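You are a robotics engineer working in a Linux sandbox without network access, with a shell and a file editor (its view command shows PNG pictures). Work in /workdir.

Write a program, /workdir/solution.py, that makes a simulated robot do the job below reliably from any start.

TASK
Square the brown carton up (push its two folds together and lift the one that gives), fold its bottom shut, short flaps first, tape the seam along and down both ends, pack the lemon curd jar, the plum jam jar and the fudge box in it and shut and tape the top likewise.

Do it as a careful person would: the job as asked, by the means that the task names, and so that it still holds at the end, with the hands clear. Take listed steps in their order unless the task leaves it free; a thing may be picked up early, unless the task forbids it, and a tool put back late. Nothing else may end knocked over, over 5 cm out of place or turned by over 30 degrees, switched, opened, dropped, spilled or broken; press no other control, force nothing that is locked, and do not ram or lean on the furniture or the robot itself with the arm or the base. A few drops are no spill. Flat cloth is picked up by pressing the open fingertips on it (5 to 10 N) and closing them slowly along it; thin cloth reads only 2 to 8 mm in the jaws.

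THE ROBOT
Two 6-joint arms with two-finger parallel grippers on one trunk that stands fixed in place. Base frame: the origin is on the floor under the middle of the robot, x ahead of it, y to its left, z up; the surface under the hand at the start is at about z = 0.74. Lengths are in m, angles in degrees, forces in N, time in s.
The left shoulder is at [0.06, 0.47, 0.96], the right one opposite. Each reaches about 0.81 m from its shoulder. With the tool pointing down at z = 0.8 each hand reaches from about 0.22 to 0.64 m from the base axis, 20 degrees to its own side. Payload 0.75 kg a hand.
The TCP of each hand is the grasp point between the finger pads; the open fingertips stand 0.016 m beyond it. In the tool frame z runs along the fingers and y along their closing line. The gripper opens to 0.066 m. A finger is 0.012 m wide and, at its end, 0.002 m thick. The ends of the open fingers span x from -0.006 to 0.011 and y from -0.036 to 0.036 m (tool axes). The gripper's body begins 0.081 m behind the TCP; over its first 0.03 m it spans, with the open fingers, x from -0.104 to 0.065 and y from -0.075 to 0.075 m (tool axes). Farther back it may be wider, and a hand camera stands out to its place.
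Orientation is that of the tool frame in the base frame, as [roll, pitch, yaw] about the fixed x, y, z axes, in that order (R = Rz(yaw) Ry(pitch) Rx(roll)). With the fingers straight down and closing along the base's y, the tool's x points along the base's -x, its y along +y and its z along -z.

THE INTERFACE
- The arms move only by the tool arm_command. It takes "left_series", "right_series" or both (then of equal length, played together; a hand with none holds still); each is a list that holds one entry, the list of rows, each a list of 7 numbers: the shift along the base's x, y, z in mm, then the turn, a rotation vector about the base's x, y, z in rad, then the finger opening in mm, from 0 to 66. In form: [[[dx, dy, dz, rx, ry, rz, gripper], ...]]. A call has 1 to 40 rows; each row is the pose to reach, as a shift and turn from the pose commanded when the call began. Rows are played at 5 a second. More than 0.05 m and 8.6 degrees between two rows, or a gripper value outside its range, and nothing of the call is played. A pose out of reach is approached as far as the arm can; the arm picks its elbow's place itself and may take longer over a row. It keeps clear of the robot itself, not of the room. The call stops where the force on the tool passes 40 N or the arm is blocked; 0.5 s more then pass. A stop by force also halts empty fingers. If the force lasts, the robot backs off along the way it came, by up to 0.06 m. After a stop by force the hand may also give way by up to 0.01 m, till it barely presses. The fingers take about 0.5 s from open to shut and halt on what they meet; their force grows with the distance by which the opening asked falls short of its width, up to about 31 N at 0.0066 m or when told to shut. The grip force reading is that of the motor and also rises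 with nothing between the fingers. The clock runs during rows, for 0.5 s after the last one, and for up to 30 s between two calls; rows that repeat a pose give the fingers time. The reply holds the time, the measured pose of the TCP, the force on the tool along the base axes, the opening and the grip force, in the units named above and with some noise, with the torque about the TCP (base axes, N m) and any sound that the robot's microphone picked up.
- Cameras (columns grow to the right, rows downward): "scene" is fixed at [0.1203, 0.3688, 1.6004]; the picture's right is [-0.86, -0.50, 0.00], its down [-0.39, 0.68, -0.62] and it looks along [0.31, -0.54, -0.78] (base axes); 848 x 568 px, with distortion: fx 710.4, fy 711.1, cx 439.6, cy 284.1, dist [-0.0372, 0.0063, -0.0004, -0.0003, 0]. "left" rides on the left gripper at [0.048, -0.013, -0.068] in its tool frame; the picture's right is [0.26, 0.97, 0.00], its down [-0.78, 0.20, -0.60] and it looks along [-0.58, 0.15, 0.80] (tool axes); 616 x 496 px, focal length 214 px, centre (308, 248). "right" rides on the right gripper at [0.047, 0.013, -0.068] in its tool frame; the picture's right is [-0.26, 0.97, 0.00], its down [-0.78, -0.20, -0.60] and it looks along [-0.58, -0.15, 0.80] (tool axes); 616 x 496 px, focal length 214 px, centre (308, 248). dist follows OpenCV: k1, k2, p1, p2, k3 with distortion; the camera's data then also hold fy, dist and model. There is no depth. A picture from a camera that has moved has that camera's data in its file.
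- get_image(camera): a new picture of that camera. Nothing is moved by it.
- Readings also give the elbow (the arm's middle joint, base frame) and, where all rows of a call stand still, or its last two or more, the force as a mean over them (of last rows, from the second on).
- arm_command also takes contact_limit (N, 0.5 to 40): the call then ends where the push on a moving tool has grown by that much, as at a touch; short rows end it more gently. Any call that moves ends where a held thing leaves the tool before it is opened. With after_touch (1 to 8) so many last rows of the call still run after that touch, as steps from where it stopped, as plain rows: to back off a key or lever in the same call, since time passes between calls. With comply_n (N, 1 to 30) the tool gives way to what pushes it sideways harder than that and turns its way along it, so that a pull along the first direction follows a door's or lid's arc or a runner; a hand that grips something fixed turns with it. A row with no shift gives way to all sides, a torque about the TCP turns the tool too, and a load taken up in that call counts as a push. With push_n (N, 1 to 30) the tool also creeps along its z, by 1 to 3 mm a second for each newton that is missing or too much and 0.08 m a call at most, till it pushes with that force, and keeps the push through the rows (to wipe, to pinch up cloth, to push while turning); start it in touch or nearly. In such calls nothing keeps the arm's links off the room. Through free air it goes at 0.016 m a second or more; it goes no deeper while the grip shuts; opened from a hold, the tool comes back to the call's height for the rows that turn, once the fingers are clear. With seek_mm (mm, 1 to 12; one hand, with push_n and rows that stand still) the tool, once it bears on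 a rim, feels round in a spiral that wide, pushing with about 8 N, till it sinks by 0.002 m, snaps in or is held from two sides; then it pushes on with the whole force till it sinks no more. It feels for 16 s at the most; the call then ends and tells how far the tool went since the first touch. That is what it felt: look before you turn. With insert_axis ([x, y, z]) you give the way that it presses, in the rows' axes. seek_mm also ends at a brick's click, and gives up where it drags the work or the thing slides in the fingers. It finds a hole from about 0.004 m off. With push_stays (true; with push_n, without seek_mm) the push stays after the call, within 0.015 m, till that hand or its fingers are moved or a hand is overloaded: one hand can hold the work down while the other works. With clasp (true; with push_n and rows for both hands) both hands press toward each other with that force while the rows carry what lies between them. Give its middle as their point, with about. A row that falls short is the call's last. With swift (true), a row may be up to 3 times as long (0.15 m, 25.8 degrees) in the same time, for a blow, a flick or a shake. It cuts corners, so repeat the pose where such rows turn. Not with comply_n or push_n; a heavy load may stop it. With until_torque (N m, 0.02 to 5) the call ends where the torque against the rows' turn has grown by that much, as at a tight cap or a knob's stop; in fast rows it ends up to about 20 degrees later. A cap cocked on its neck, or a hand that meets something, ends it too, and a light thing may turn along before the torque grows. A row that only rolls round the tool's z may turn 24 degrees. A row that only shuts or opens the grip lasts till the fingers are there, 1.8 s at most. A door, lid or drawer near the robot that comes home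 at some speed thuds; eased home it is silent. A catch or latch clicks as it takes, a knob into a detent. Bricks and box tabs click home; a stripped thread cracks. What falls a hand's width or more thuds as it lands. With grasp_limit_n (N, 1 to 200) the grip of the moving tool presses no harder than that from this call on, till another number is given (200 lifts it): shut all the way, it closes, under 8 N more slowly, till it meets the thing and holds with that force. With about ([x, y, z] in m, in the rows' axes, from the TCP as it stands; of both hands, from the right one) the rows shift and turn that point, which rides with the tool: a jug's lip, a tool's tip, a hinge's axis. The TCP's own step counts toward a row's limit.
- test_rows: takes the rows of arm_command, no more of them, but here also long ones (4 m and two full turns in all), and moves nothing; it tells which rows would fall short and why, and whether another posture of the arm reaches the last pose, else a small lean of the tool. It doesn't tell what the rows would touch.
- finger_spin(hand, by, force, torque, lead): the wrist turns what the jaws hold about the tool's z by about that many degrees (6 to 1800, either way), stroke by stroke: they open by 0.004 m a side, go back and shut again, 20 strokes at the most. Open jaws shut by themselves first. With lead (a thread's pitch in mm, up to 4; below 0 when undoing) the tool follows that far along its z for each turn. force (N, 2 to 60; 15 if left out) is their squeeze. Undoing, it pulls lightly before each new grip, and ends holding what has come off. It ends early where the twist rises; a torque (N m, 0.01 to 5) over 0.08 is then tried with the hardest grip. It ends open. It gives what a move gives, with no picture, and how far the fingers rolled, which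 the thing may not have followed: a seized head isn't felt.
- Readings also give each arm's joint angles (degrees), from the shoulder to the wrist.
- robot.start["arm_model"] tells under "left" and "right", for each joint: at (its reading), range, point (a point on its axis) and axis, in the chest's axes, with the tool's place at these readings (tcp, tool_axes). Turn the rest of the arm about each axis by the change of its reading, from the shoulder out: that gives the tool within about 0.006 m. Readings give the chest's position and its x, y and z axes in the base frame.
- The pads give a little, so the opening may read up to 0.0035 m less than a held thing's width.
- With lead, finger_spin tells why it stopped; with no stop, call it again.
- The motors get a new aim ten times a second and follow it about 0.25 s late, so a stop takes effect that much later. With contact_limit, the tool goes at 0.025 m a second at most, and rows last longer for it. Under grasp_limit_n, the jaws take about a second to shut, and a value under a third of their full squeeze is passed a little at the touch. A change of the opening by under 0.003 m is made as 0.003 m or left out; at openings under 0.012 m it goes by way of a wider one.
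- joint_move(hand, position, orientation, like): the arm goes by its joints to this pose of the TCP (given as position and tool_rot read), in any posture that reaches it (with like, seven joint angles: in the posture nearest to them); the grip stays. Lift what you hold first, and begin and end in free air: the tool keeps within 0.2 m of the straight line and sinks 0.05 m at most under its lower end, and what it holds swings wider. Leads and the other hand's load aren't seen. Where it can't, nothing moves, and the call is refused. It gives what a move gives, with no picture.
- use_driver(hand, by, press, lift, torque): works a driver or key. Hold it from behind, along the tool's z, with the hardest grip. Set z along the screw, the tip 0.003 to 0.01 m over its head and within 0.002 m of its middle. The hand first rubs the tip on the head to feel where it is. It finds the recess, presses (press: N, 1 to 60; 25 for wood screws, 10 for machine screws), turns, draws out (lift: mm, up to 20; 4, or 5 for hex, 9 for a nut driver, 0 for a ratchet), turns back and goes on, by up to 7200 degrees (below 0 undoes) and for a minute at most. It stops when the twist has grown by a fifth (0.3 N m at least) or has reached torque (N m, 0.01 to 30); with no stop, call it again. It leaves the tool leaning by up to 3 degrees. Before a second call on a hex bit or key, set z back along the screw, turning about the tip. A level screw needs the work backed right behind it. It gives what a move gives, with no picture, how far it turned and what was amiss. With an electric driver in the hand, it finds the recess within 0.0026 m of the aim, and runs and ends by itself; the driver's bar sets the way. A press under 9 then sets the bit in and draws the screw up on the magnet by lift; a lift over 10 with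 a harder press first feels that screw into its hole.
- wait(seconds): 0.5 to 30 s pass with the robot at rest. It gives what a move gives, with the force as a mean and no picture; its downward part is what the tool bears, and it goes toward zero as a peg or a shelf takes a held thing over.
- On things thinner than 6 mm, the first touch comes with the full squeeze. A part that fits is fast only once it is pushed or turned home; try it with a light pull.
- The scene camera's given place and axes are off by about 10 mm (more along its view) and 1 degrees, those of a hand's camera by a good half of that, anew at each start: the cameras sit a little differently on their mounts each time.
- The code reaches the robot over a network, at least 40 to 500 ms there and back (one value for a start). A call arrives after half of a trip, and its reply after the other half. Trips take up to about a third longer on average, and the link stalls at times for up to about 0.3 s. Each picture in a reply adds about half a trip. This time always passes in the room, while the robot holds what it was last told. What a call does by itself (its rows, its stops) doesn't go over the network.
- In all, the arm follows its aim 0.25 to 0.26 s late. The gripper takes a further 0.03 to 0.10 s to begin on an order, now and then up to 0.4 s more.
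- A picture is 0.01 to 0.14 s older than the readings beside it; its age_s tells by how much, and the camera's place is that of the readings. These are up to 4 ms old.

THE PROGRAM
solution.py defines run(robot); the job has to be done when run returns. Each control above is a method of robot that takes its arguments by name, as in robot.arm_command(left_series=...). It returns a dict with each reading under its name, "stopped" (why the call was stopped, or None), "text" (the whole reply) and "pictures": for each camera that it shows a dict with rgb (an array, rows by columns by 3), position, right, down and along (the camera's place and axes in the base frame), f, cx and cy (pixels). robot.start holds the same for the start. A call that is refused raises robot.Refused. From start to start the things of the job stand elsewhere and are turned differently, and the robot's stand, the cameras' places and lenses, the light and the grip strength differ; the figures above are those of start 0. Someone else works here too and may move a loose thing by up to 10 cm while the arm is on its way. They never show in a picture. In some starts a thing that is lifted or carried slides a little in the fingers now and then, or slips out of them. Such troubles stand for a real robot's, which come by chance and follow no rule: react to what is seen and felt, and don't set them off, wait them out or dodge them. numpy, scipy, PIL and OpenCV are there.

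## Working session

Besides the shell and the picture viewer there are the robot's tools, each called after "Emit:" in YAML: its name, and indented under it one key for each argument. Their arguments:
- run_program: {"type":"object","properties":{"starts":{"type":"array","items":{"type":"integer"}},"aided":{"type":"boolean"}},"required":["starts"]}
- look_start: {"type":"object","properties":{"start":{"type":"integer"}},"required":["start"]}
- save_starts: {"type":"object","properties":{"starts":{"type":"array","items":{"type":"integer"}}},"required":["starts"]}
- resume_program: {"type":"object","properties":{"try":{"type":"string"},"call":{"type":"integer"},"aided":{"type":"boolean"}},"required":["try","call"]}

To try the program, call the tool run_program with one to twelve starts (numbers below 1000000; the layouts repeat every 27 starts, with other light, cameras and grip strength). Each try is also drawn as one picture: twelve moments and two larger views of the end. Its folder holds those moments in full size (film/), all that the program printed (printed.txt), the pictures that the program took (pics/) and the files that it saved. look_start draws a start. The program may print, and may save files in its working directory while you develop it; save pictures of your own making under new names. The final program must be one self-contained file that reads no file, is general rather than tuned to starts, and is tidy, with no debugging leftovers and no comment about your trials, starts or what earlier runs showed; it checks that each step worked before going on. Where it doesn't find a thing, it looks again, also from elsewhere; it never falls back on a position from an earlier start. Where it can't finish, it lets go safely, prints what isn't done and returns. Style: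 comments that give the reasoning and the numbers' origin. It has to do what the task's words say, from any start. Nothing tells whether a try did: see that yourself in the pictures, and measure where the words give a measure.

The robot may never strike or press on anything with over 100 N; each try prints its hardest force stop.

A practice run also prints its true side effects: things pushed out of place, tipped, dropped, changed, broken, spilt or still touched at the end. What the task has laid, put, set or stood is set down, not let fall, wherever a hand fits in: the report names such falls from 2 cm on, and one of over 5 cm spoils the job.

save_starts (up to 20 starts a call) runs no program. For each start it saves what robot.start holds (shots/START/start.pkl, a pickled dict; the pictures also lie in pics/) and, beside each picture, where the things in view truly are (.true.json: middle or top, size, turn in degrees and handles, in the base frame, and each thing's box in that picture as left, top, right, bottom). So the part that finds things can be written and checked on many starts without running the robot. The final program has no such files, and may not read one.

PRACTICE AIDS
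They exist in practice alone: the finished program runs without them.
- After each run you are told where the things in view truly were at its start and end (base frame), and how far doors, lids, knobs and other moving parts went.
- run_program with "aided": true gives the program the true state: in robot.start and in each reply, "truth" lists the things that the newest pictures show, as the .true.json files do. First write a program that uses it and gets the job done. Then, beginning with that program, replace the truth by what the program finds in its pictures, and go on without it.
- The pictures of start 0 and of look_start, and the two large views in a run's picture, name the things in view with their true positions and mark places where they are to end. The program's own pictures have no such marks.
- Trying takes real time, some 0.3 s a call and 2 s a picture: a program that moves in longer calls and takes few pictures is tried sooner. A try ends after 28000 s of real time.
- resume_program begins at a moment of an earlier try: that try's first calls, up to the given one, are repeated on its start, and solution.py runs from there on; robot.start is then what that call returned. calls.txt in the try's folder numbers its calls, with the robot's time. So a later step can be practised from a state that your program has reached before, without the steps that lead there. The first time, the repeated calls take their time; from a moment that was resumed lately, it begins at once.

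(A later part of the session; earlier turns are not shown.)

```bash
cd /workdir && for f in dev/b.sh dev/tr dev/truth_eyes.py dev/trace.py dev/harness.py dev/base.py dev/calls.py dev/dry.py dev/mont.py dev/viz.py; do echo "=== $f"; cat $f; done; ls dev; cat dev/extra.py 2>/dev/null; ls runs | tail -30
```

```text
=== dev/b.sh
#!/bin/bash
# b.sh "trace names" [try call] : practice build
cd /workdir
( cat src/[a-d]_*.py dev/truth_eyes.py dev/trace.py; echo "TRACE=set('$1'.split())"; [ -f dev/extra.py ] && cat dev/extra.py; if [ -n "$2" ]; then echo "RESUME=('$2',$3)"; else echo "RESUME=None"; fi; cat dev/harness.py ) > solution.py
python3 -m py_compile solution.py
=== dev/tr
slide_flat square_up turn_over crease shut_long_flaps tape pack spread_long_flaps draw_nearer turn_to_work_place
=== dev/truth_eyes.py
# ---- practice stand-in: seeing by truth, while collecting pictures
from scipy.optimize import least_squares
import pickle
np.set_printoptions(precision=3, suppress=True, linewidth=200)
def _T(L,name):
    for t in L:
        if t['name']==name: return t
def true_box(L):
    t=_T(L,'brown carton inside'); W={n:_T(L,'brown carton'+n) for n in ('',' back wall',' left wall',' right wall')}
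    P={k:np.array(w['centre']) for k,w in W.items() if w}
    if ' left wall' in P and ' right wall' in P: d=P[' right wall']-P[' left wall']; c=(P[' right wall']+P[' left wall'])/2; yaw=yaw_of(d)
    elif '' in P and ' back wall' in P: c=(P['']+P[' back wall'])/2; yaw=W['']['yaw']
    elif t: c=np.array(t['top']); yaw=t['yaw']
    else: return None
    return c,yaw
def true_flat(L):
    t=_T(L,'brown carton')
    if t: return np.array(t['centre']),t['yaw']
    t=_T(L,'brown carton inside'); return level(np.array(t['top'])+0.042*heading(t['yaw']+90),0.742),t['yaw']
def true_gun(L,guess):
    t=_T(L,'red tape gun')
    if t is None: return None
    c=np.array(t['centre']); hd=np.array(t['handles'][0])
    def res(v):
        G=from_vector(v)@guess
        return np.r_[(c+G@[-0.093,-0.0174,0]-hd)*2000,np.degrees(np.arccos(G[2,2]))-t['tilt'],np.hypot(G[0,0],G[1,0])*wrap(yaw_of(G[:,0])-t['yaw']),v*0.5]
    return c,from_vector(least_squares(res,np.zeros(3)).x)@guess
def true_state(L):
    o=''
    for t in L:
        n=t['name']
        if n=='brown carton': o+=f"C{t['centre']} y{t['yaw']:.0f} t{t['tilt']} "
        elif 'now' in t and abs(t['now'])>1 and ('flap' in n or 'left wall' in n): o+=''.join(w[0] for w in n.split()[2:])+f"={t['now']:.0f} "
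    return o
class TruthEyes:
    def __init__(s,arms):
        s.arms=arms; s.goods={}; s.L=[]; s.old=list(arms.robot.start['truth']); s.f=open('looks.pkl','wb')
        R=about(Y,-47)@np.diag([1,-1,-1.]); s.gun_grip=(R@-GUN_GRIP,R)
    def shoot(s,tag,*cams):
        s.L=[]; pics={}
        for c in cams+('scene',):
            r=s.arms.robot.get_image(camera=c); pics[c]=_pack(r)['pictures'][c]
            s.L=[t for t in s.L if not _T(r['truth'],t['name'])]+r['truth']
        pickle.dump(dict(tag=tag,n=REC.n,pics=pics,truth=s.L,reading={k:v for k,v in s.arms.reading.items() if k not in('pictures','truth')}),s.f); s.f.flush()
        s.old=[t for t in s.old if not _T(s.L,t['name'])]+s.L
        print(f"[{REC.n}] t={s.arms.reading['time']} look {tag}",true_state(s.L) if tag[0] in('flat','box','lifted') else '')
    def survey(s):
        s.arms.swing(left=(np.array([0.35,0.12,1.13]),frame(-Z+0.15*X,Y),66),right=(np.array([0.35,-0.38,1.13]),frame(-Z+0.15*X,Y),66))
        s.shoot(('survey',),'left','right')
        for n in PACKING:
            t=_T(s.old,n); s.goods[n]=Good(t['centre'],t['yaw'],t['size'])
        t=_T(s.old,'red tape gun'); s.gun=Thing(t['centre'],t['yaw'])
        s.carton=Carton(*true_flat(s.L))
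    def good(s,name,hand):
        s.shoot(('good',name),hand); t=_T(s.L,name)
        if not t: print('      (no truth)'); return s.goods[name]
        g=Good(t['centre'],s.goods[name].yaw+Good(t['centre'],t['yaw'],t['size']).turn_from(s.goods[name]),t['size'])
        print('     ',name,t['centre'],t['yaw'],t['tilt']); s.goods[name]=g; return g
    def flat(s,*hands):
        s.shoot(('flat',),*hands); s.carton.move_to(*true_flat(s.L)); return s.carton
    def box(s,state,*hands):
        s.shoot(('box',state),*hands); c,yaw=true_box(s.L); s.carton.move_to(c,s.carton.yaw+wrap(yaw-s.carton.yaw,180)); return s.carton
    def check_lifted(s,state): s.shoot(('lifted',state))
    def check_packed(s,name):
        s.shoot(('packed',name),'right'); c,yaw=true_box(s.L); s.carton.move_to(c,s.carton.yaw+wrap(yaw-s.carton.yaw,180))
        for n in PACKING:
            t=_T(s.L,n)
            if t: print('     ',n,np.round(s.carton.axes.T@(t['centre']-level(c,0.74))*1000),round(wrap(t['yaw']-yaw,180)),t['tilt'])
    def gun_on_table(s):
        s.shoot(('gun',),'right'); t=_T(s.L,'red tape gun')
        if t: s.gun.move_to(t['centre'],t['yaw']); print('     gun',t['centre'],t['yaw'],t['tilt'])
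        else: print('      (no truth)')
    def cal(s):
        if not _T(s.L,'red tape gun'): print('      (no truth)'); return s.gun_grip
        p,R=s.arms.pose('right'); c,G=true_gun(s.L,R@s.gun_grip[1]); s.gun_grip=(R.T@(c-p),R.T@G)
        print('     grip',s.gun_grip[0],np.degrees(to_vector(s.gun_grip[1]@np.diag([1,-1,-1.]))))
        return s.gun_grip
    def gun_in_hand(s): s.shoot(('held',),'right'); return s.cal()
    def gun_and_box(s,state):
        s.shoot(('both',state),'left','right'); c,yaw=true_box(s.L); s.carton.move_to(c,s.carton.yaw+wrap(yaw-s.carton.yaw,180)); s.cal()
Eyes=TruthEyes
=== dev/trace.py
# ---- practice tracing
import inspect
TRACE=set()
_play=Arms.play; _init=Job.__init__
def _ini(s,robot):
    global JOB; JOB=s; _init(s,robot)
Job.__init__=_ini
def _traced(s,rows,**kw):
    st=[f for f in inspect.stack(0) if f.frame.f_locals.get('self').__class__.__name__=='Job']
    names=[f.function for f in st]; k=len(s.sounds)
    try: _play(s,rows,**kw)
    except Trouble as e:
        print(f'[{REC.n}] TROUBLE in',names[:3],st[0].lineno if st else '',e); raise
    finally:
        r=s.reading; L=r.get('truth',[])
        if 'tape' in names and 'tape' in TRACE and L:
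            top=[f for f in st if f.function=='tape'][0].frame.f_locals['top']; p,R=s.pose('right')
            g=true_gun(L,R@JOB.eyes.gun_grip[1]); b=true_box(L); o=f"[{REC.n}] {names[0]}{st[0].frame.f_locals.get('step','')} est {np.round(JOB.roller(top)*1000)}"
            if g and b:
                A=about(Z,JOB.eyes.carton.yaw+wrap(b[1]-JOB.eyes.carton.yaw,180))
                o+=f" true {np.round(A.T@(g[0]+g[1]@ROLLER-level(b[0],top))*1000)} lean {np.degrees(np.arctan2(g[1][:,0]@A[:,0],-g[1][2,0])):.0f} box {np.round(A.T@(b[0]-JOB.eyes.carton.centre)*1000)[:2]}"
            print(o,f"M {JOB.eyes.carton.n@r['right_moment']:.2f} LF {r['left_wrist_force'][2]:.0f} q6 {r['right_joint angles'][5]:.0f}",*s.sounds[k:])
        elif TRACE&set(names):
            o=f"[{REC.n}] {names[0]}:{st[0].lineno} "
            for h in rows: o+=f"{h[0]} {np.round(s.pose(h)[0]*1000).astype(int)} e{np.round((s.read(h)[0]-s.command[h][0])*1000).astype(int)} F{np.round(r[h+'_wrist_force']).astype(int)} w{s.width(h):.0f} "
            print(o,true_state(L),*s.sounds[k:])
        elif s.sounds[k:]: print(f'[{REC.n}] heard',names[:2],*s.sounds[k:])
Arms.play=_traced
=== dev/harness.py

# ---------------- practice harness (not part of the final program) ----------------
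import pickle as _pk, builtins as _bi, traceback as _tb, os as _os
_out=open('out.txt','w',buffering=1)
def print(*a,**k): _bi.print(*a,file=_out,**k)
def _pack(r):
    r=dict(r)
    if 'pictures' in r: r['pictures']={c:dict(p,rgb=cv2.imencode('.png',p['rgb'],[cv2.IMWRITE_PNG_COMPRESSION,1])[1]) for c,p in r['pictures'].items()}
    return r
def _unpack(r):
    r=dict(r)
    if 'pictures' in r: r['pictures']={c:dict(p,rgb=cv2.imdecode(p['rgb'],1)) for c,p in r['pictures'].items()}
    return r
def _load(d):
    L=[]
    with open(d+'/rec.pkl','rb') as f:
        while True:
            try: L.append(_pk.load(f))
            except EOFError: return L
def _same(a,b):
    if isinstance(a,dict): return a.keys()==b.keys() and all(_same(a[k],b[k]) for k in a)
    if isinstance(a,(str,bool)) or a is None: return a==b
    return np.shape(a)==np.shape(b) and np.allclose(a,b,atol=0.05)
class _Rec:
    def __init__(s,robot,resume):
        s.r=robot; s.Refused=robot.Refused; s.f=open('rec.pkl','wb'); s.n=0; s.old=[]
        s.start=robot.start
        if resume:
            s.old=_load('/workdir/runs/'+resume[0])[:resume[1]+1]; s.start=_unpack(s.old[0][2])
        _pk.dump(('start',{},_pack(s.start)),s.f)
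    def __getattr__(s,name):
        def call(**kw):
            s.n+=1
            if s.n<len(s.old):
                nm,k,r=s.old[s.n]
                if nm!=name: raise RuntimeError(f'replay differs at call {s.n}: {nm} / {name}')
                if not _same(k,kw): print(f'!! replay args differ at call {s.n}')
                _pk.dump((nm,k,r),s.f); s.f.flush()
                if s.n==len(s.old)-1: print('======== live from here')
                return _unpack(r)
            try: r=getattr(s.r,name)(**kw)
            except s.Refused as e:
                s.n-=1; print('REFUSED',name,e); raise
            _pk.dump((name,kw,_pack(r)),s.f); s.f.flush()
            return r
        return call
_run=run
def run(robot):
    global REC
    REC=_Rec(robot,RESUME)
    try: _run(REC)
    except Exception: print(_tb.format_exc()); _bi.print(_tb.format_exc().splitlines()[-1])
=== dev/base.py
import sys,glob,pickle,json
exec(''.join(open(f).read() for f in sorted(glob.glob('/workdir/src/[a-d]_*.py'))))
np.set_printoptions(precision=3, suppress=True, linewidth=200)
def layout(K):
    D={}
    for c in ('scene','left','right'):
        for t in json.load(open(f'/workdir/shots/{K}/pics/000_{c}.true.json'))['things']: D[t['name']]=t
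    return D
def recs(d):
    L=[]
    with open(f'/workdir/runs/{d}/rec.pkl','rb') as f:
        while True:
            try: L.append(pickle.load(f))
            except EOFError: return L
def looks(d):
    L=[]
    with open(f'/workdir/runs/{d}/looks.pkl','rb') as f:
        while True:
            try: L.append(pickle.load(f))
            except (EOFError,pickle.UnpicklingError): return L
=== dev/calls.py
exec(open('/workdir/dev/base.py').read())
L=recs(sys.argv[1]); a,b=int(sys.argv[2]),int(sys.argv[3])
for i,(n,k,r) in enumerate(L):
    if a<=i<=b and n!='get_image':
        o=f"{i} t{r['time']} "
        for h in SIDE:
            if h+'_series' in k or n!='arm_command': o+=f"{h[0]} {np.round(np.array(r[h+'_position'])*1000)} w{1000*r[h+'_gripper_width']:.1f} f{r[h+'_finger_force']} F{np.round(r[h+'_wrist_force'])} q{np.round(r[h+'_joint angles']).astype(int)} "
        print(o,r.get('stopped') or '',*[l for l in r['text'].splitlines() if l.startswith('heard')])
=== dev/dry.py
"""kinematic dry run of the job with ideal eyes"""
import sys,glob,pickle,json,inspect
src=''.join(open(f).read() for f in sorted(glob.glob('/workdir/src/[a-d]_*.py')))
SRC=src.split('\n'); exec(compile(src,'solution.py','exec'))
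class M:
    class Refused(Exception): pass
    def __init__(s,st):
        s.start={k:v for k,v in st.items() if k!='pictures'}; s.r=dict(s.start); s.t=0; s.n=0; s.w={}; s.worst={}
    def arm_command(s,**kw):
        s.r=dict(s.r,text='',stopped=None); s.n+=1
        names=[f.function for f in inspect.stack(0) if f.frame.f_locals.get('self').__class__.__name__=='Job']
        lines=[(f.function,f.lineno) for f in inspect.stack(0) if f.frame.f_locals.get('self').__class__.__name__=='Job']
        kw.pop('grasp_limit_n',0)
        for k,(rows,) in kw.items():
            bad=None; bv=0
            h=k[:-7]; p0=np.array(s.r[h+'_position']); R0=Rotation.from_euler('xyz',s.r[h+'_tool_rot'],degrees=True).as_matrix(); pp,RR=p0,R0
            for r in rows:
                p=p0+np.array(r[:3])/1000; R=from_vector(r[3:6])@R0
                assert np.linalg.norm(p-pp)<=0.05 and np.degrees(np.linalg.norm(to_vector(R@RR.T)))<=8.6; pp,RR=p,R
                q=inverse(h,p,R); d=np.linalg.norm(p-HAND*R[:,2]-shoulder(h)); m=np.delete(np.minimum(q-LOW,HIGH-q),2).min()
                low=(p+hand_outline()@R.T)[6:,2].min()
                v=max(0,d-0.588)*1000+max(0,18-q[5])+max(0,6-m)
                if v>bv: bv=v; bad=f'reach {d:.3f} q {np.round(q).astype(int)} p {np.round(p,2)}'
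                w=s.worst.setdefault(((['survey']*2+names)[-2] if len(names)>1 else (['survey']+names)[-1],h),[0,999,999,9]); w[:]=max(w[0],d),min(w[1],q[5]),min(w[2],m),min(w[3],low)
            if bad: print('  !',h,lines[:2],SRC[lines[0][1]-1].strip()[:60] if lines else '',bad)
            s.r[h+'_position']=p; s.r[h+'_tool_rot']=Rotation.from_matrix(R).as_euler('xyz',degrees=True)
            s.r[h+'_gripper_width']=max(rows[-1][6]/1000,0.022 if 'fetch_gun' in names else 0.051 if 'pick' in names else 0)
        s.t+=len(rows)/5+0.8; return s.r
class Eyes:
    def __init__(s,arms):
        s.arms=arms; R=about(Y,-47)@np.diag([1,-1,-1.]); s.gun_grip=(R@-GUN_GRIP,R)
    def survey(s):
        D={}
        for c in ('scene','left','right'):
            j=json.load(open(f'/workdir/shots/{K}/pics/000_{c}.true.json'))
            for t in (j.get('things',j) if isinstance(j,dict) else j): D[t['name']]=t
        for f in glob.glob(f'/workdir/runs/054_start{K}/looks.pkl'):
            for t in pickle.load(open(f,'rb'))['truth']: D[t['name']]=t
        s.arms.swing(left=(np.array([0.35,0.12,1.13]),frame(-Z+0.17*X,Y),66),right=(np.array([0.35,-0.38,1.13]),frame(-Z+0.17*X,Y),66))
        s.goods={n:Good(D[n]['centre'],D[n]['yaw'],D[n]['size']) for n in PACKING}
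        g=D.get('red tape gun',dict(centre=[0.5,-0.52,0.769],yaw=0)); s.gun=Thing(g['centre'],g['yaw'])
        g=D.get('brown carton',dict(centre=[0.48,-0.26,0.742],yaw=-90)); s.carton=Carton(g['centre'],g['yaw'])
    def good(s,n,h): g=s.goods[n]; s.goods[n]=Good(g.centre,g.axes,g.size); return s.goods[n]
    def flat(s,*a): return s.carton
    box=flat
    def gun_in_hand(s): return s.gun_grip
    def __getattr__(s,k): return lambda *a,**k:None
LOG=[]
_mg=Job.move_good; _dn=Job.draw_nearer
def mg(s,hand,name,pose,there): LOG.append(f"{hand[0]}{name[0]}{np.degrees(np.arccos(-pose[1][2,2])):.0f}"+(str(np.round(there.centre[:2],2)) if hand=='left' else '')); _mg(s,hand,name,pose,there)
def dn(s,name): LOG.append('DRAW'); _dn(s,name)
Job.move_good=mg; Job.draw_nearer=dn
for K in map(int,sys.argv[2:]):
    m=M(pickle.load(open(f'/workdir/shots/{K}/start.pkl','rb')))
    try: j=Job(m); (j.work() if sys.argv[1]=='all' else (j.eyes.survey(),j.clear_goods(),j.slide_flat()))
    except Trouble as e:
        import traceback; print(K,'TROUBLE',e,[f.name for f in traceback.extract_tb(sys.exc_info()[2])])
    print(K,'calls',m.n,'time',round(m.t),LOG); LOG.clear()
    for k,w in m.worst.items():
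        if sys.argv[1]=='all': print('   ',k,'reach %.3f q6 %.0f margin %.0f low %.3f'%tuple(w))
=== dev/mont.py
import sys,cv2,numpy as np
def mont(files,out,cols=3,scale=1.0,crop=None,labels=None):
    ims=[]
    for i,f in enumerate(files):
        im=cv2.imread(f) if isinstance(f,str) else f
        if crop: im=im[crop[1]:crop[3],crop[0]:crop[2]]
        im=cv2.resize(im,None,fx=scale,fy=scale,interpolation=cv2.INTER_AREA if scale<1 else cv2.INTER_CUBIC)
        t=labels[i] if labels else (f[-24:] if isinstance(f,str) else str(i))
        cv2.putText(im,t,(4,16),0,0.5,(0,255,255),1)
        ims.append(im)
    h=max(i.shape[0] for i in ims);w=max(i.shape[1] for i in ims)
    rows=(len(ims)+cols-1)//cols
    o=np.zeros((rows*h,cols*w,3),np.uint8)
    for i,im in enumerate(ims):
        o[i//cols*h:i//cols*h+im.shape[0],i%cols*w:i%cols*w+im.shape[1]]=im
    cv2.imwrite(out,o)
if __name__=='__main__':
    out=sys.argv[1];cols=int(sys.argv[2]);sc=float(sys.argv[3])
    mont(sys.argv[4:],out,cols,sc)
=== dev/viz.py
import json,cv2,numpy as np
def loadcam(f):
    d=json.load(open(f.replace('.png','.json')))
    d={k:(np.array(v,float) if isinstance(v,list) else v) for k,v in d.items()}
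    d['rgb']=cv2.imread(f)[:,:,::-1].copy(); return d
def proj(c,P):
    P=np.atleast_2d(P)-c['position']; z=P@c['along']; x=P@c['right']/z; y=P@c['down']/z
    if 'dist' in c:
        k1,k2,p1,p2,k3=c['dist']; r=x*x+y*y; g=1+k1*r+k2*r*r+k3*r**3
        x,y=x*g+2*p1*x*y+p2*(r+2*x*x),y*g+p1*(r+2*y*y)+2*p2*x*y
    return np.stack([c['cx']+c['f']*x,c['cy']+c.get('fy',c['f'])*y],-1)
b.sh
base.py
calls.py
dry.py
e1.py
e10.py
e11.py
e12.py
e2.py
e3.py
e4.py
e5.py
e6.py
e7.py
e7_straddle.py
e8.py
e9.py
f1.py
fitk.py
g1.py
harness.py
last.sh
lib0.py
mk.sh
mock.py
mockr.py
mont.py
plan.py
r.sh
see.sh
top.py
tr
trace.py
truth_eyes.py
viz.py
zoom.py
044_start11
045_start11
046_start11
047_start11
048_start11
049_start11
050_start11
051_start11
052_start11
053_start11
054_start0
054_start1
054_start10
054_start11
054_start2
054_start3
054_start4
054_start5
054_start6
054_start7
054_start8
054_start9
055_start11
055_start3
055_start4
055_start8
056_start11
057_start11
058_start11
059_start11
```

```bash
cd /workdir && sed -n '/live from here/,$p' runs/059_start11/out.txt | cut -c1-260; echo; python3 dev/calls.py 059_start11 116 130 | cut -c1-300; echo; grep -n "def square" -A48 dev/*.py | head -120
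```

```text
======== live from here
[115] t=153.8 look ('flat',) C[0.406, -0.034, 0.742] y-85 t0 lw=2 
[116] square_up:601 l [394  97 853] e[-4  4 -1] F[-5  3  2] w0 r [ 430 -314  855] e[-3 -1 -2] F[ 8  0 -3] w12  C[0.406, -0.034, 0.742] y-85 t0 lw=2 
[119] t=162.1 look ('flat',) C[0.406, -0.034, 0.742] y-85 t0 lw=2 
[120] square_up:605 l [395  95 779] e[-2 -1  5] F[ 1 -1  3] w0 r [ 431 -318  785] e[-3  0  7] F[ 1 -1  3] w12  C[0.406, -0.034, 0.742] y-85 t0 lw=2 
[121] square_up:606 l [393 100 751] e[ 0 -1 10] F[-3  4 12] w0 r [ 426 -320  759] e[-3  0 10] F[-6 -4 15] w11  C[0.406, -0.034, 0.742] y-85 t0 lw=2 
[122] TROUBLE in ['square_up', 'work'] 622 stopped in row 3 (left hand): the force on the tool passed its limit at 40 N (the readings are from after the stop); the commanded pose is now the measured one
[122] square_up:622 l [395  96 757] e[0 0 0] F[ 2 -1  0] w0 r [ 426 -320  758] e[0 0 0] F[0 0 2] w11  C[0.406, -0.034, 0.742] y-85 t0 lw=2 
Traceback (most recent call last):
  File "solution.py", line 1216, in run
    try: _run(REC)
         ~~~~^^^^^
  File "solution.py", line 1054, in run
    Job(robot).work()
    ~~~~~~~~~~~~~~~^^
  File "solution.py", line 1033, in work
    self.square_up()
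    ~~~~~~~~~~~~~~^^
  File "solution.py", line 622, in square_up
    span = pushing((0, 0), (0, 13))
  File "solution.py", line 615, in pushing
    arms.go(0.05, **together([poses(left, arc(angle) if angle else right, push * u - 4 * Z,
    ~~~~~~~^^^^^^^^^^^^^^^^^^^^^^^^^^^^^^^^^^^^^^^^^^^^^^^^^^^^^^^^^^^^^^^^^^^^^^^^^^^^^^^^
  File "solution.py", line 227, in go
    self.play({hand: way[first:first + 40] for hand, way in rows.items()})
    ~~~~~~~~~^^^^^^^^^^^^^^^^^^^^^^^^^^^^^^^^^^^^^^^^^^^^^^^^^^^^^^^^^^^^^
  File "solution.py", line 1146, in _traced
    try: _play(s,rows,**kw)
         ~~~~~^^^^^^^^^^^^^
  File "solution.py", line 247, in play
    raise Trouble(self.reading["stopped"] or "a pose was out of reach")
<run_path>.Trouble: stopped in row 3 (left hand): the force on the tool passed its limit at 40 N (the readings are from after the stop); the commanded pose is now the measured one


116 t162.1 l [394.  97. 853.] w0.0 f24.4 F[-5.  3.  2.] q[ 38  25   0 105  54  34   2] r [ 430. -314.  855.] w11.9 f0.0 F[ 8.  0. -3.] q[  5  22   0 111  47  59 -30]  
120 t164.0 l [395.  95. 779.] w0.0 f24.1 F[ 1. -1.  3.] q[ 38  36   0 106  71  29 -19] r [ 431. -318.  785.] w11.9 f0.0 F[ 1. -1.  3.] q[  4  32   0 113  54  51 -42]  
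121 t165.6 l [393. 100. 751.] w0.0 f24.2 F[-3.  4. 12.] q[ 38  39   0 106  76  28 -25] r [ 426. -320.  759.] w11.0 f0.1 F[-6. -4. 15.] q[  4  35   0 113  56  49 -45]  
122 t166.7 l [395.  96. 754.] w0.0 f0.0 F[ 2. -1. -0.] q[ 38  39   0 105  74  28 -22] r [ 426. -320.  760.] w11.4 f0.1 F[ 0. -0.  2.] q[  4  35   0 113  56  49 -44]  stopped in row 3 (left hand): the force on the tool passed its limit at 40 N (the readings are from after the stop); the commanded pos

dev/e3.py:7:def square(b):
dev/e3.py-8-    C=T(b.last,'brown carton'); c=np.array(C['centre']); a=np.radians(C['yaw'])
dev/e3.py-9-    u=np.array([np.cos(a),np.sin(a),0]); n=np.cross(Z,u); c[2]=0.74
dev/e3.py-10-    LF=c-0.105*u; H=c+0.105*u; RF=H+0.15*u
dev/e3.py-11-    th=np.radians(38)
dev/e3.py-12-    RL=frame(u*np.sin(th)-Z*np.cos(th),-Z)
dev/e3.py-13-    RR=frame(-u*np.sin(th)-Z*np.cos(th),Z)
dev/e3.py-14-    tipL=RL@[0.003,0,0.016]; tipR=RR@[0.003,0,0.016]
dev/e3.py-15-    pl=LF-0.012*u-tipL; pr=RF+0.016*u-tipR
dev/e3.py-16-    b.go(left=[(pl+0.15*Z,RL,0),(pl+0.03*Z,RL)],right=[(pr+0.15*Z,RR,0),(pr+0.03*Z,RR)]); brief(b,'above')
dev/e3.py-17-    b.go(left=(pl-0.002*Z,RL),right=(pr-0.006*Z,RR),v=0.03); brief(b,f'down')
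dev/e3.py-18-    zl=b.pose('left')[0][2]; zr=b.pose('right')[0][2]
dev/e3.py-19-    b.pic('scene')
dev/e3.py-20-    pl[2]=zl+0.0007; pr[2]=zr+0.0062
dev/e3.py-21-    def servo(tl,tr,k=3):
dev/e3.py-22-        for i in range(k):
dev/e3.py-23-            b.go(left=(b.cmd['left'][0]+(tl-b.pose('left')[0]),RL),right=(b.cmd['right'][0]+(tr-b.pose('right')[0]),RR),v=0.03)
dev/e3.py-24-    servo(pl+0.002*Z,pr+0.002*Z,2)
dev/e3.py-25-    pl=pl+0.010*u; pr=pr-0.012*u
dev/e3.py-26-    servo(pl,pr)
dev/e3.py-27-    ol=b.cmd['left'][0]-b.pose('left')[0]; orr=b.cmd['right'][0]-b.pose('right')[0]
dev/e3.py-28-    for F,up in ((8,0),(8,0.02),(11,0.02),(14,0.02),(17,0.02),(19,0.02)):
dev/e3.py-29-        b.go(left=loaded('left',pl+ol*Z,RL,F*u),right=loaded('right',pr+orr*Z+up*Z,RR,-F*u),v=0.03); brief(b,f'F {F} {up}')
dev/e3.py-30-        if alpha(b)>4: break
dev/e3.py-31-    arc=lambda al: pr+0.15*(u*(np.cos(np.radians(al))-1)+Z*np.sin(np.radians(al)))
dev/e3.py-32-    for al,F in ((15,11),(30,8),(45,6),(60,5),(75,4),(86,3)):
dev/e3.py-33-        t=arc(al)
dev/e3.py-34-        b.go(left=loaded('left',pl,RL,F*u),right=loaded('right',t,RR,-F*unit(t-pl)),v=0.05); brief(b,f'al {al}')
dev/e3.py-35-    b.go(left=loaded('left',pl,RL,2*u),right=loaded('right',t,RR,-4*Z-3*u),v=0.05); brief(b,f'press')
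dev/e3.py-36-    b.go(left=[(pl-0.02*u+0.01*Z,RL)],v=0.03); brief(b,f'left off')
dev/e3.py-37-    b.go(left=[(pl-0.04*u+0.1*Z,RL),(pl-0.15*u+0.25*Z,RL)]); brief(b,f'left off')
dev/e3.py-38-    for al in (95,105):
dev/e3.py-39-        t=arc(al); b.go(right=loaded('right',t,RR,-4*unit(t-arc(0)+0.15*u)-2*u),v=0.05); brief(b,f'al {al}')
dev/e3.py-40-    for al in (115,125,135,143,150):
dev/e3.py-41-        t=arc(al); b.go(right=loaded('right',t,RR,-7*Z-1.5*u),v=0.05); brief(b,f'al {al}')
dev/e3.py-42-    b.pic('scene')
dev/e3.py-43-    b.go(right=[(arc(al)+0.01*Z,RR) for al in (135,120,105,90)]+[(arc(80)+0.03*Z,RR),(arc(70)+0.1*Z,RR)],v=0.05); brief(b,'off')
dev/e3.py-44-    b.pic('scene')
dev/e3.py-45-def run0(robot):
dev/e3.py-46-    b=Bot(robot); square(b)
```

```bash
cd /workdir && cat dev/f1.py | head -90; ls runs/053_start11; sed -n 1,60p runs/053_start11/out.txt | cut -c1-250
```

```text
VERB=True
PSI=-25; SPOT=np.array([0.39,-0.085,0])
def box(b,z=0):
    c,u=tube(b); c[2]=z; u=u*np.sign(u[0]); return c,u,np.cross(Z,u)
def turn(b):
    c,u=tube(b); n=np.cross(Z,u)
    p=c-0.0767*n; p[2]=0.935; R=frame(-Z,-n); W=[]
    for f in np.linspace(0,1,12):
        Q=rot(Z,f*(3+PSI+np.degrees(np.arctan2(n[0],n[1])))); q=c+(SPOT-c)*f+Q@(p-c); q[2]=p[2]; W.append((q,Q@R))
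    e=np.radians(40); L=frame([0,-np.cos(e),-np.sin(e)],[-1,0,0])
    b.grip['right']=40
    jgo(b,left=ik('left',np.array([0.38,0.15,1.05]),L,False),right=plan('right',[(p+0.085*Z,R)]+W,qnow(b,'right')))
    b.go(right=(p,R,40),v=0.1); b.go(right=(None,R,0),hold=2)
    b.go(right=W,v=0.1,w=30); brief(b,'turned'); b.pic('scene'); b.take(b.r.wait(seconds=0.5))
def press(c,u,s,hh,el,x,g=50,F=0,Fz=0):
    d=-np.cross(Z,u); H=c-0.0767*d; e=np.radians(el)
    z=d*np.cos(e)-Z*np.sin(e); X=d*np.sin(e)+Z*np.cos(e); R=np.column_stack([X,np.cross(z,X),z])
    return loaded('left',H+s*d+hh*Z+x*u-R@[-0.006,0,0.016],R,F*d-Fz*Z)+(g,)
GX=-0.05; GY=-0.0174; RG=np.array([0.141,-0.050,0]); GW=5
def tool_on(c,gx,tilt):
    gy=np.cross(Z,gx); t=np.radians(tilt)
    return c+GX*gx+GY*gy,frame(-Z*np.cos(t)+gx*np.sin(t),-gy)
def fetch(b):
    G=T(b.last,'red tape gun'); a=np.radians(G['yaw']); gx=np.array([np.cos(a),np.sin(a),0]); c=np.array(G['centre']); c[2]=0.765
    gun.home=c,gx
    p,R=tool_on(c,gx,28)
    jgo(b,right=ik('right',p+0.12*Z,R,False))
    b.go(right=(p+0.04*Z,R,50))
    for i in range(2): b.go(right=(b.cmd['right'][0]+p-b.pose('right')[0],R,50),v=0.05)
    b.go(right=(None,R,0),hold=2); b.pic('right'); info(b,'shut')
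    b.go(right=[(p+0.06*Z,R),(p+0.3*Z,R)],v=0.1); b.pic('right'); b.take(b.r.wait(seconds=0.5)); info(b,'lift',True)
def roll(c,u,x,z,lean,Fu=0,Fz=0):
    P=c+x*u+z*Z; G=gunR(-u,lean); p,R=gunpose(P,-u,lean)
    F=Fu*u+Fz*Z; M=np.cross(P-p,F)+np.cross(P-G@RG-p,GW*Z)
    R=rot(G[:,2],np.degrees(M@G[:,2]/14))@R
    return loaded('right',p,R,F+GW*Z,M)
def rel(b,c,u,tag):
    r=b.last; p,R=b.pose('right'); g=gun_truth(b,R@gun.R); A=np.array([u,np.cross(Z,u),Z]); c2,u2,n2=box(b,c[2]); A2=np.array([u2,n2,Z])
    o=f"[{b.n}] {tag} est {np.round(A@(p+R@(gun.p+gun.R@RG)-c)*1000)} "
    if g: o+=f"true {np.round(A2@(g[0]+g[1]@RG-c2)*1000)} lean {np.degrees(np.arctan2(g[1][:,0]@u2,-g[1][2,0])):.0f} roll {np.degrees(np.arcsin(g[1][2,2])):.0f} yaw {np.degrees(np.arcsin(g[1][:,2]@u2)):.0f} slip {np.round(Rot.from_matrix((R@gun.R).T@g[1]).as_rotvec(degrees=True))}"
    print(o,f"M {A@r['right_moment']@[0,1,0]:.2f} w={r['right_gripper_width']*1000:.1f} LF {r['left_wrist_force'][2]:.0f} box {np.round(A@(c2-c)*1000)[:2]} {np.degrees(np.arcsin(u2@A[1])):.0f} q6={r['right_joint angles'][5]:.0f}",*[l for l in r['text'].split('\n') if l.startswith('heard')])
def tape(b,top,x0=-0.04):
    c,u,n=box(b,top)
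    b.go(left=press(c,u,0.097,0,24,x0,Fz=15))
    A=roll(c-0.10*n,u,0.145,0.0,10)
    jgo(b,right=ik('right',*A,False))
    b.go(right=roll(c,u,0.145,-0.05,10),v=0.1)
    b.pic('scene'); b.pic('left'); b.take(b.r.wait(seconds=0.5)); info(b,'upright',True); c,u,n=box(b,top)
    def step(*a): b.go(right=roll(c,u,*a),v=0.04); rel(b,c,u,a)
    step(0.125,-0.052,10); step(0.119,-0.052,10,-3.5); step(0.119,-0.04,10,-3.5,2)
    step(0.119,-0.02,10,-1.5,2); step(0.119,0.0,10,-1.5,2); step(0.119,0.018,12,-1.5,0); b.pic('scene')
    step(0.102,0.018,15); step(0.1,0.0125,15,-1,-4)
    step(0.04,0.0125,25,-2.5,-4); step(0.04,0.0125,25,0,-3); b.pic('left')
    b.go(left=[press(c,u,0.095,0.02,24,x0),press(c,u,0.02,0.02,24,x0),press(c,u,0.02,0,24,x0,Fz=14)],v=0.08); rel(b,c,u,'aside')
    c,u,n=box(b,top)
    step(-0.02,0.0125,38,-2.5,-4); step(-0.09,0.0125,55,-2.5,-4); step(-0.112,0.0125,58,-2.5,-4)
    step(-0.125,-0.008,58); step(-0.119,-0.008,58,4,-2); step(-0.119,-0.03,58,4,-3); step(-0.119,-0.055,58,4,-3); b.pic('scene')
    for l in (44,38,33): step(-0.12,-0.055,l,1,0)
    step(-0.16,-0.02,45); step(-0.2,0.06,45); b.pic('scene')
def putback(b):
    c,gx=gun.home; G=np.column_stack([gx,np.cross(Z,gx),Z]); R=G@gun.R.T; p=c+0.004*Z-R@gun.p
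    jgo(b,right=ik('right',p+0.25*Z,R,False)); info(b,'over')
    b.go(right=(p+0.03*Z,R),v=0.1); info(b,'near'); 
    b.go(right=(p-0.008*Z,R),v=0.03); info(b,'down')
    b.go(right=(None,None,45),hold=2); b.go(right=(p+0.15*Z,R),v=0.1); b.pic('right'); b.take(b.r.wait(seconds=0.5)); print(thing(b,'red tape gun'),gun.home)
def ends(b,top):
    c,u,n=box(b,top)
    b.go(right=roll(c-0.2*n,u,-0.05,0.1,30))
    p,R=b.cmd['left']; b.go(left=[(p+0.06*Z,R),(p+0.08*n+0.12*Z,R)])
    L=look('left',c-0.22*u+0.06*n+0.06*Z,c-0.107*u-0.02*Z,Z); print(ik('left',*L,False))
    jgo(b,left=ik('left',*L,False)); b.pic('left')
def run(robot):
    b=Bot(robot); square(b); flip1(b); shorts(b); turn(b); longs(b); fetch(b); tape(b,0.9145); ends(b,0.9145); putback(b)
def farlook_(b,top):
    c,u,n=box(b,top)
    L=look('right',c+0.21*u-0.12*n+0.04*Z,c+0.107*u-0.03*Z,-Z); print(ik('right',*L,False))
    b.go(right=(b.cmd['right'][0]+0.12*Z,None)); jgo(b,right=ik('right',*L,False)); b.pic('right')
_r1=run
def run(robot):
    b=Bot(robot); square(b); flip1(b); shorts(b); turn(b); longs(b); fetch(b); tape(b,0.9145); ends(b,0.9145); putback(b); farlook(b,0.9145)
calls.txt
film
film.png
log.pkl
out.txt
pics
printed.txt
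rec.pkl
solution.py
[1] above t=3.3 l: p=[490  69 786] e=[-2 -1  3] F=[ 2 -1  2] w=0 r: p=[ 505 -338  787] e=[-2 -1  4] F=[2 0 2] w=0  C[0.494, -0.057, 0.742] yaw-88.0 tilt0 lw=2 rw=2 
[2] down t=5.1 l: p=[488  71 752] e=[-5  2  1] F=[-8  5  6] w=0 r: p=[ 502 -339  756] e=[-5 -1 10] F=[-12  -4  16] w=0  C[0.494, -0.057, 0.742] yaw-88.0 tilt0 lw=2 rw=2 
[9] F 8 0 t=11.7 l: p=[494  59 754] e=[19 24 -5] F=[3 6 4] w=0 r: p=[ 500 -326  764] e=[  2 -27  -9] F=[ 9 -8  0] w=0  C[0.492, -0.058, 0.742] yaw-90.0 tilt0 lw=2 
[10] F 8 0.02 t=13.1 l: p=[494  59 754] e=[19 24 -5] F=[2 7 4] w=0 r: p=[ 501 -325  784] e=[  3 -26  -9] F=[ 7 -6 -6] w=0  C[0.493, -0.057, 0.748] yaw-89.0 tilt3 lw=2 
[11] F 11 0.02 t=14.1 l: p=[494  59 754] e=[26 33 -8] F=[6 7 2] w=0 r: p=[ 499 -325  785] e=[  5 -36  -9] F=[  3 -12  -3] w=0  C[0.492, -0.058, 0.746] yaw-90.0 tilt2 lw=6 
[12] al 15 t=14.9 l: p=[494  59 754] e=[ 26  33 -10] F=[7 6 1] w=0 r: p=[ 501 -322  794] e=[  8 -37  -8] F=[  8 -11  -4] w=0  C[0.492, -0.058, 0.742] yaw-89.0 tilt0 lw=13 
[13] al 30 t=16.3 l: p=[493  60 754] e=[18 25 -7] F=[2 8 1] w=0 r: p=[ 498 -309  828] e=[  3 -29  -9] F=[ 0 -9 -2] w=0  C[0.492, -0.058, 0.742] yaw-89.0 tilt0 lw=27 
[14] al 45 t=17.6 l: p=[492  61 752] e=[12 20 -6] F=[3 4 0] w=0 r: p=[ 500 -287  859] e=[  4 -23  -8] F=[-2 -7  0] w=0  C[0.492, -0.057, 0.742] yaw-89.0 tilt0 lw=41 
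[15] al 60 t=19.0 l: p=[491  61 752] e=[ 9 17 -6] F=[1 5 2] w=0 r: p=[ 502 -257  886] e=[  6 -21  -4] F=[-2 -7  3] w=0  C[0.492, -0.057, 0.742] yaw-89.0 tilt0 lw=57 
[16] al 75 t=20.4 l: p=[491  61 752] e=[ 7 14 -5] F=[1 4 3] w=0 r: p=[ 501 -220  904] e=[  5 -16   0] F=[-1 -4  4] w=0  C[0.493, -0.057, 0.742] yaw-88.0 tilt0 lw=73 
[17] al 86 t=21.7 l: p=[491  61 752] e=[ 5 11 -4] F=[3 2 2] w=0 r: p=[ 497 -187  912] e=[ 1 -8  3] F=[-5 -4  5] w=0  C[0.491, -0.058, 0.743] yaw-89.0 tilt1 lw=86 
[18] press t=22.5 l: p=[491  61 752] e=[ 3  7 -3] F=[0 2 2] w=0 r: p=[ 497 -184  912] e=[ 3 -6  8] F=[-4 -3  6] w=0  C[0.491, -0.058, 0.743] yaw-89.0 tilt1 lw=87 
[19] left off t=24.1 l: p=[483  75 752] e=[ -9  -5 -10] F=[ 7 -8 -3] w=0 r: p=[ 497 -184  912] e=[ 3 -6  8] F=[-4 -4  6] w=0  C[0.491, -0.058, 0.742] yaw-89.0 tilt0 lw=86 
[20] left off t=26.3 l: p=[487 210 988] e=[ -1   0 -14] F=[ 1 -1 -4] w=0 r: p=[ 497 -184  912] e=[ 3 -6  8] F=[-2 -3  7] w=0  C[0.491, -0.058, 0.742] yaw-89.0 tilt0 lw=86 
[21] al 95 t=27.3 l: p=[487 210 989] e=[ -1   0 -14] F=[ 1  0 -4] w=0 r: p=[ 496 -164  912] e=[ 1 -4 10] F=[-6 -4  9] w=0  C[0.491, -0.058, 0.742] yaw-89.0 tilt0 lw=94 
[22] al 105 t=28.5 l: p=[487 210 989] e=[ -1   0 -13] F=[ 1  0 -3] w=0 r: p=[ 496 -137  908] e=[ 0 -1 11] F=[-6 -2  7] w=0  C[0.491, -0.058, 0.742] yaw-89.0 tilt0 lw=104 
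[23] al 115 t=30.0 l: p=[487 210 990] e=[  0   0 -13] F=[ 1 -2 -4] w=0 r: p=[ 483 -101  892] e=[-8 11 13] F=[-4  0  8] w=0  C[0.491, -0.062, 0.742] yaw-89.0 tilt0 rw=121 lw=121 
[24] al 125 t=31.2 l: p=[487 210 990] e=[  0   0 -12] F=[ 5 -1 -2] w=0 r: p=[487 -92 870] e=[-3 -3  5] F=[-7 -4  6] w=0  C[0.492, -0.082, 0.742] yaw-88.0 tilt0 rw=135 lw=135 
[25] al 135 t=32.4 l: p=[487 210 990] e=[  0   0 -12] F=[ 6 -2 -3] w=0 r: p=[505 -86 869] e=[ 16 -16  21] F=[ -6 -11  17] w=0  C[0.492, -0.076, 0.742] yaw-88.0 tilt0 rw=135 lw=135 
[26] al 143 t=33.6 l: p=[487 210 991] e=[ -1   0 -12] F=[ 4 -1 -2] w=0 r: p=[509 -71 869] e=[ 21 -14  37] F=[-11 -14  26] w=0  C[0.496, -0.061, 0.742] yaw-88.0 tilt0 rw=135 lw=135 
STOP: stopped in row 2 (right hand): the force on the tool passed its limit at 40 N (the readings are from after the stop); the commanded pose is now the measured one
[27] al 150 t=35.0 l: p=[487 210 991] e=[0 0 0] F=[-5  1 -1] w=0 r: p=[514 -59 870] e=[0 0 0] F=[-2 -2  3] w=0  C[0.5, -0.048, 0.742] yaw-88.0 tilt0 rw=135 lw=135  stopped in row 2 (right hand): the force on the tool passed its limit at 40 N (the rea
[29] off t=40.9 l: p=[487 210 991] e=[0 0 0] F=[-3  2 -1] w=0 r: p=[ 503 -225  994] e=[ 0  2 -9] F=[ 0  0 -4] w=0  C[0.5, -0.053, 0.742] yaw-88.0 tilt0 rw=88 lw=88 
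{'left': array([ 21.3862,  38.1845,   0.    ,  98.6225, 107.499 ,  74.2357, -49.2482]), 'right': array([  6.889 ,  37.9816,   0.    ,  99.0554,  93.5818,  86.6702, -47.1411])}
[31] over t=44.8 l: p=[476 110 944] e=[2 0 4] F=[ 0 -1  2] w=66 r: p=[ 488 -215  948] e=[2 3 8] F=[2 0 2] w=66  C[0.5, -0.053, 0.742] yaw-88.0 tilt0 rw=88 lw=88 
[ 21.5  37.5   0.   99.  108.3  73.4 -49.4] [  7.2  37.1   0.   98.9  94.3  86.1 -46.4]
[32] beside t=46.0 l: p=[475  92 842] e=[-1  1  2] F=[-6  3  4] w=66 r: p=[ 483 -197  846] e=[-3  1  6] F=[-6 -2  3] w=66  C[0.5, -0.053, 0.742] yaw-88.0 tilt0 rw=88 lw=88 
[33] touch t=47.0 l: p=[477  75 842] e=[0 5 2] F=[-6  5  5] w=65 r: p=[ 485 -182  846] e=[ 0 -3  6] F=[-7 -4  4] w=66  C[0.502, -0.051, 0.742] yaw-88.0 tilt0 lw=91 rw=91 
[34] squeeze t=48.2 l: p=[478  75 842] e=[16 20  0] F=[-1 10  3] w=65 r: p=[ 486 -182  846] e=[ 12 -20   6] F=[ -4 -10   5] w=66  C[0.503, -0.051, 0.742] yaw-89.0 tilt0 lw=91 rw=91 
[35] lift t=49.5 l: p=[479  76 868] e=[ 16  20 -14] F=[ 6  5 -9] w=65 r: p=[ 488 -181  876] e=[ 15 -19  -4] F=[ 8 -7 -7] w=66  C[0.503, -0.05, 0.769] yaw-88.0 tilt1 lw=90 rw=90 
[36] lift t=51.3 l: p=[432  52 925] e=[ 23  20 -11] F=[ 9  5 -6] w=65 r: p=[ 426 -204  934] e=[ 12 -11  -1] F=[ 6 -7 -6] w=66  C[0.449, -0.074, 0.827] yaw-92.0 tilt2 lw=89 rw=89 
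[37] turned t=54.9 l: p=[428  51 922] e=[ 21  18 -12] F=[ 5  5 -7] w=66 r: p=[ 423 -206  933] e=[ 11 -12   0] F=[ 4 -7 -5] w=65  C[0.319, -0.076, 0.902] yaw-94.0 tilt91 lw=95 rw=95 
[39] down t=56.5 l: p=[424  51 895] e=[17 18  0] F=[-5 12  3] w=66 r: p=[ 421 -206  901] e=[  9 -13   7] F=[-5 -9  3] w=66  C[0.317, -0.075, 0.872] yaw-93.0 tilt90 lw=95 rw=95 
[40] down t=57.4 l: p=[426  51 882] e=[18 18  1] F=[-5 12  5] w=66 r: p=[ 423 -206  891] e=[ 11 -12  12] F=[-6 -9  8] w=65  C[0.318, -0.077, 0.864] yaw-93.0 tilt90 lw=95 rw=95 
[41] release t=58.8 l: p=[421  64 876] e=[ 1  0 -3] F=[ 3 -3 -2] w=66 r: p=[ 422 -222  888] e=[3 3 9] F=[1 1 2] w=66  C[0.313, -0.075, 0.864] yaw-93.0 tilt90 lw=93 rw=93 
[42] up t=61.2 l: p=[ 421  104 1030] e=[ 1 -1 -9] F=[ 1  0 -5] w=66 r: p=[ 421 -262 1038] e=[ 1  3 -1] F=[-1  1 -4] w=66  C[0.313, -0.075, 0.864] yaw-93.0 tilt90 lw=93 rw=93 
tube [ 0.39   -0.0745  0.864 ] [-0.0523 -0.9986  0.    ]
[45] over t=67.6 l: p=[406 117 978] e=[  0   2 -12] F=[ 2 -2 -3] w=66 r: p=[ 395 -266  987] e=[-1  0 -3] F=[ 1  0 -3] w=66  C[0.313, -0.075, 0.864] yaw-93.0 tilt90 lw=93 rw=93 
[47] fold t=71.8 l: p=[398  19 919] e=[-1 -4 11] F=[ 1 -4  6] w=66 r: p=[ 398 -165  926] e=[ 0  8 15] F=[2 3 6] w=66  C[0.314, -0.072, 0.864] yaw-93.0 tilt90 lbf=91 rbf=87 lw=91 rw=91 ftf=1 
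[48] down t=73.0 l: p=[398  22 886] e=[ 0 -2 11] F=[ 0 -2  6] w=60 r: p=[ 399 -170  895] e=[ 2  4 15] F=[3 2 7] w=60  C[0.315, -0.072, 0.864] yaw-93.0 tilt90 lbf=130 lw=91 rbf=126 rw=91 
[49] squeeze 40 t=74.0 l: p=[394  21 882] e=[-3 -6  5] F=[ 1 -2  3] w=41 r: p=[ 397 -169  893] e=[ 0  7 11] F=[2 3 3] w=40  C[0.313, -0.07, 0.864] yaw-93.0 tilt90 lbf=140 rbf=134 lw=89 rw=89 ftf=1 
    ff 1.5 1.8
STOP: stopped in row 2 (right hand): the held thing left the tool; the commanded pose is now the measured one
[50] squeeze 26 t=75.5 l: p=[394  26 877] e=[0 0 0] F=[-2  1  1] w=26 r: p=[ 397 -173  891] e=[0 0 0] F=[-1 -1  1] w=25  C[0.313, -0.069, 0.864] yaw-93.0 tilt90 lbf=156 lw=89 rbf=149 rw=89 ftf=1  stopped in row 2 (right hand): the held thing left the
    ff 0.9 2.1
STOP: stopped in row 3 (left hand): the held thing left the tool; the commanded pose is now the measured one
[51] squeeze 19 t=77.0 l: p=[395  28 876] e=[0 0 0] F=[-3  1 -1] w=17 r: p=[ 397 -176  886] e=[0 0 0] F=[-1  0  1] w=20  C[0.313, -0.069, 0.864] yaw-93.0 tilt90 lbf=164 lw=89 rbf=158 rw=89 ftf=2  stopped in row 3 (left hand): the held thing left the 
    ff 1.8 1.0
[52] squeeze 14 t=78.7 l: p=[396  30 875] e=[-2 -3 -5] F=[  7 -10  -1] w=14 r: p=[ 397 -179  886] e=[1 4 1] F=[ 3  4 -1] w=12  C[0.314, -0.068, 0.864] yaw-93.0 tilt90 lbf=168 lw=88 rbf=168 rw=88 ftf=2 
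    ff 0.9 2.0
[54] open t=80.1 l: p=[398  26 886] e=[-1  1 -1] F=[-4  4 -1] w=60 r: p=[ 398 -176  890] e=[-1 -1 -1] F=[-3 -2  0] w=60  C[0.315, -0.066, 0.864] yaw-94.0 tilt90 lbf=132 lw=88 rbf=135 rw=88 ftf=1 
[55] off t=82.1 l: p=[ 411   92 1024] e=[ 6 -3 -6] F=[ 8 -9  2] w=66 r: p=[ 399 -245 1022] e=[ 2  0 -7] F=[ 1  2 -4] w=66  C[0.315, -0.065, 0.864] yaw-94.0 tilt90 lbf=95 rbf=94 rw=88 lw=88 ftf=1 
[60] turned t=94.0 l: p=[ 384  148 1050] e=[ 4 -1  0] F=[ 3 -2 -1] w=66 r: p=[ 363 -157  938] e=[ 1 -1  3] F=[-6 -6  1] w=2  C[0.363, -0.159, 0.864] yaw-22.0 tilt90 fbf=2 lbf=95 rbf=94 lw=87 rw=87 
tube [ 0.3955 -0.0895  0.864 ] [ 0.9272 -0.3746  0.    ]
[  64.2818   22.7355    0.       71.9986  -22.8071   63.2487 -131.3362] [ 28.1   3.2   0.  100.8  49.3  60.   99. ]
[66] over t=108.6 l: p=[ 361    8 1020] e=[2 0 2] F=[-4  8 -2] w=40 r: p=[ 302 -224  985] e=[2 2 2] F=[6 2 1] w=66  C[0.363, -0.159, 0.864] yaw-22.0 tilt90 fbf=1 lbf=95 lw=87 rbf=94 rw=87 
[68] clamp t=111.3 l: p=[388  -5 944] e=[ 1 -1  7] F=[0 0 4] w=2 r: p=[ 302 -224  985] e=[2 2 1] F=[4 3 1] w=66  C[0.364, -0.159, 0.864] yaw-22.0 tilt90 lbf=95 fbf=1 lw=87 rbf=94 rw=87 
[69] right flap t=114.5 l: p=[403   6 944] e=[16  9  6] F=[3 4 3] w=2 r: p=[ 343 -135  909] e=[ 9  1 15] F=[ 1 -3 11] w=66  C[0.382, -0.148, 0.864] yaw-21.0 tilt90 bbf=2 fbf=90 lbf=95 lw=87 ftf=3 rbf=94 btf=3 rw=87 
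[74] let go t=128.5 l: p=[ 411   52 1008] e=[2 0 2] F=[-7  5  0] w=50 r: p=[ 343 -135  909] e=[ 9  1 15] F=[ 1 -1 11] w=66  C[0.382, -0.148, 0.864] yaw-21.0 tilt90 fbf=90 lbf=95 bbf=1 lw=87 ftf=2 rbf=93 rw=87 btf=2 
[75] left flap t=131.9 l: p=[372 -46 922] e=[ 4 -2 13] F=[ 2 -1  6] w=50 r: p=[ 343 -135  909] e=[ 9  1 15] F=[ 1  0 11] w=66  C[0.382, -0.148, 0.864] yaw-21.0 tilt90 lbf=95 bbf=90 fbf=90 lw=87 rbf=93 ftf=2 btf=2 rw=87 
```

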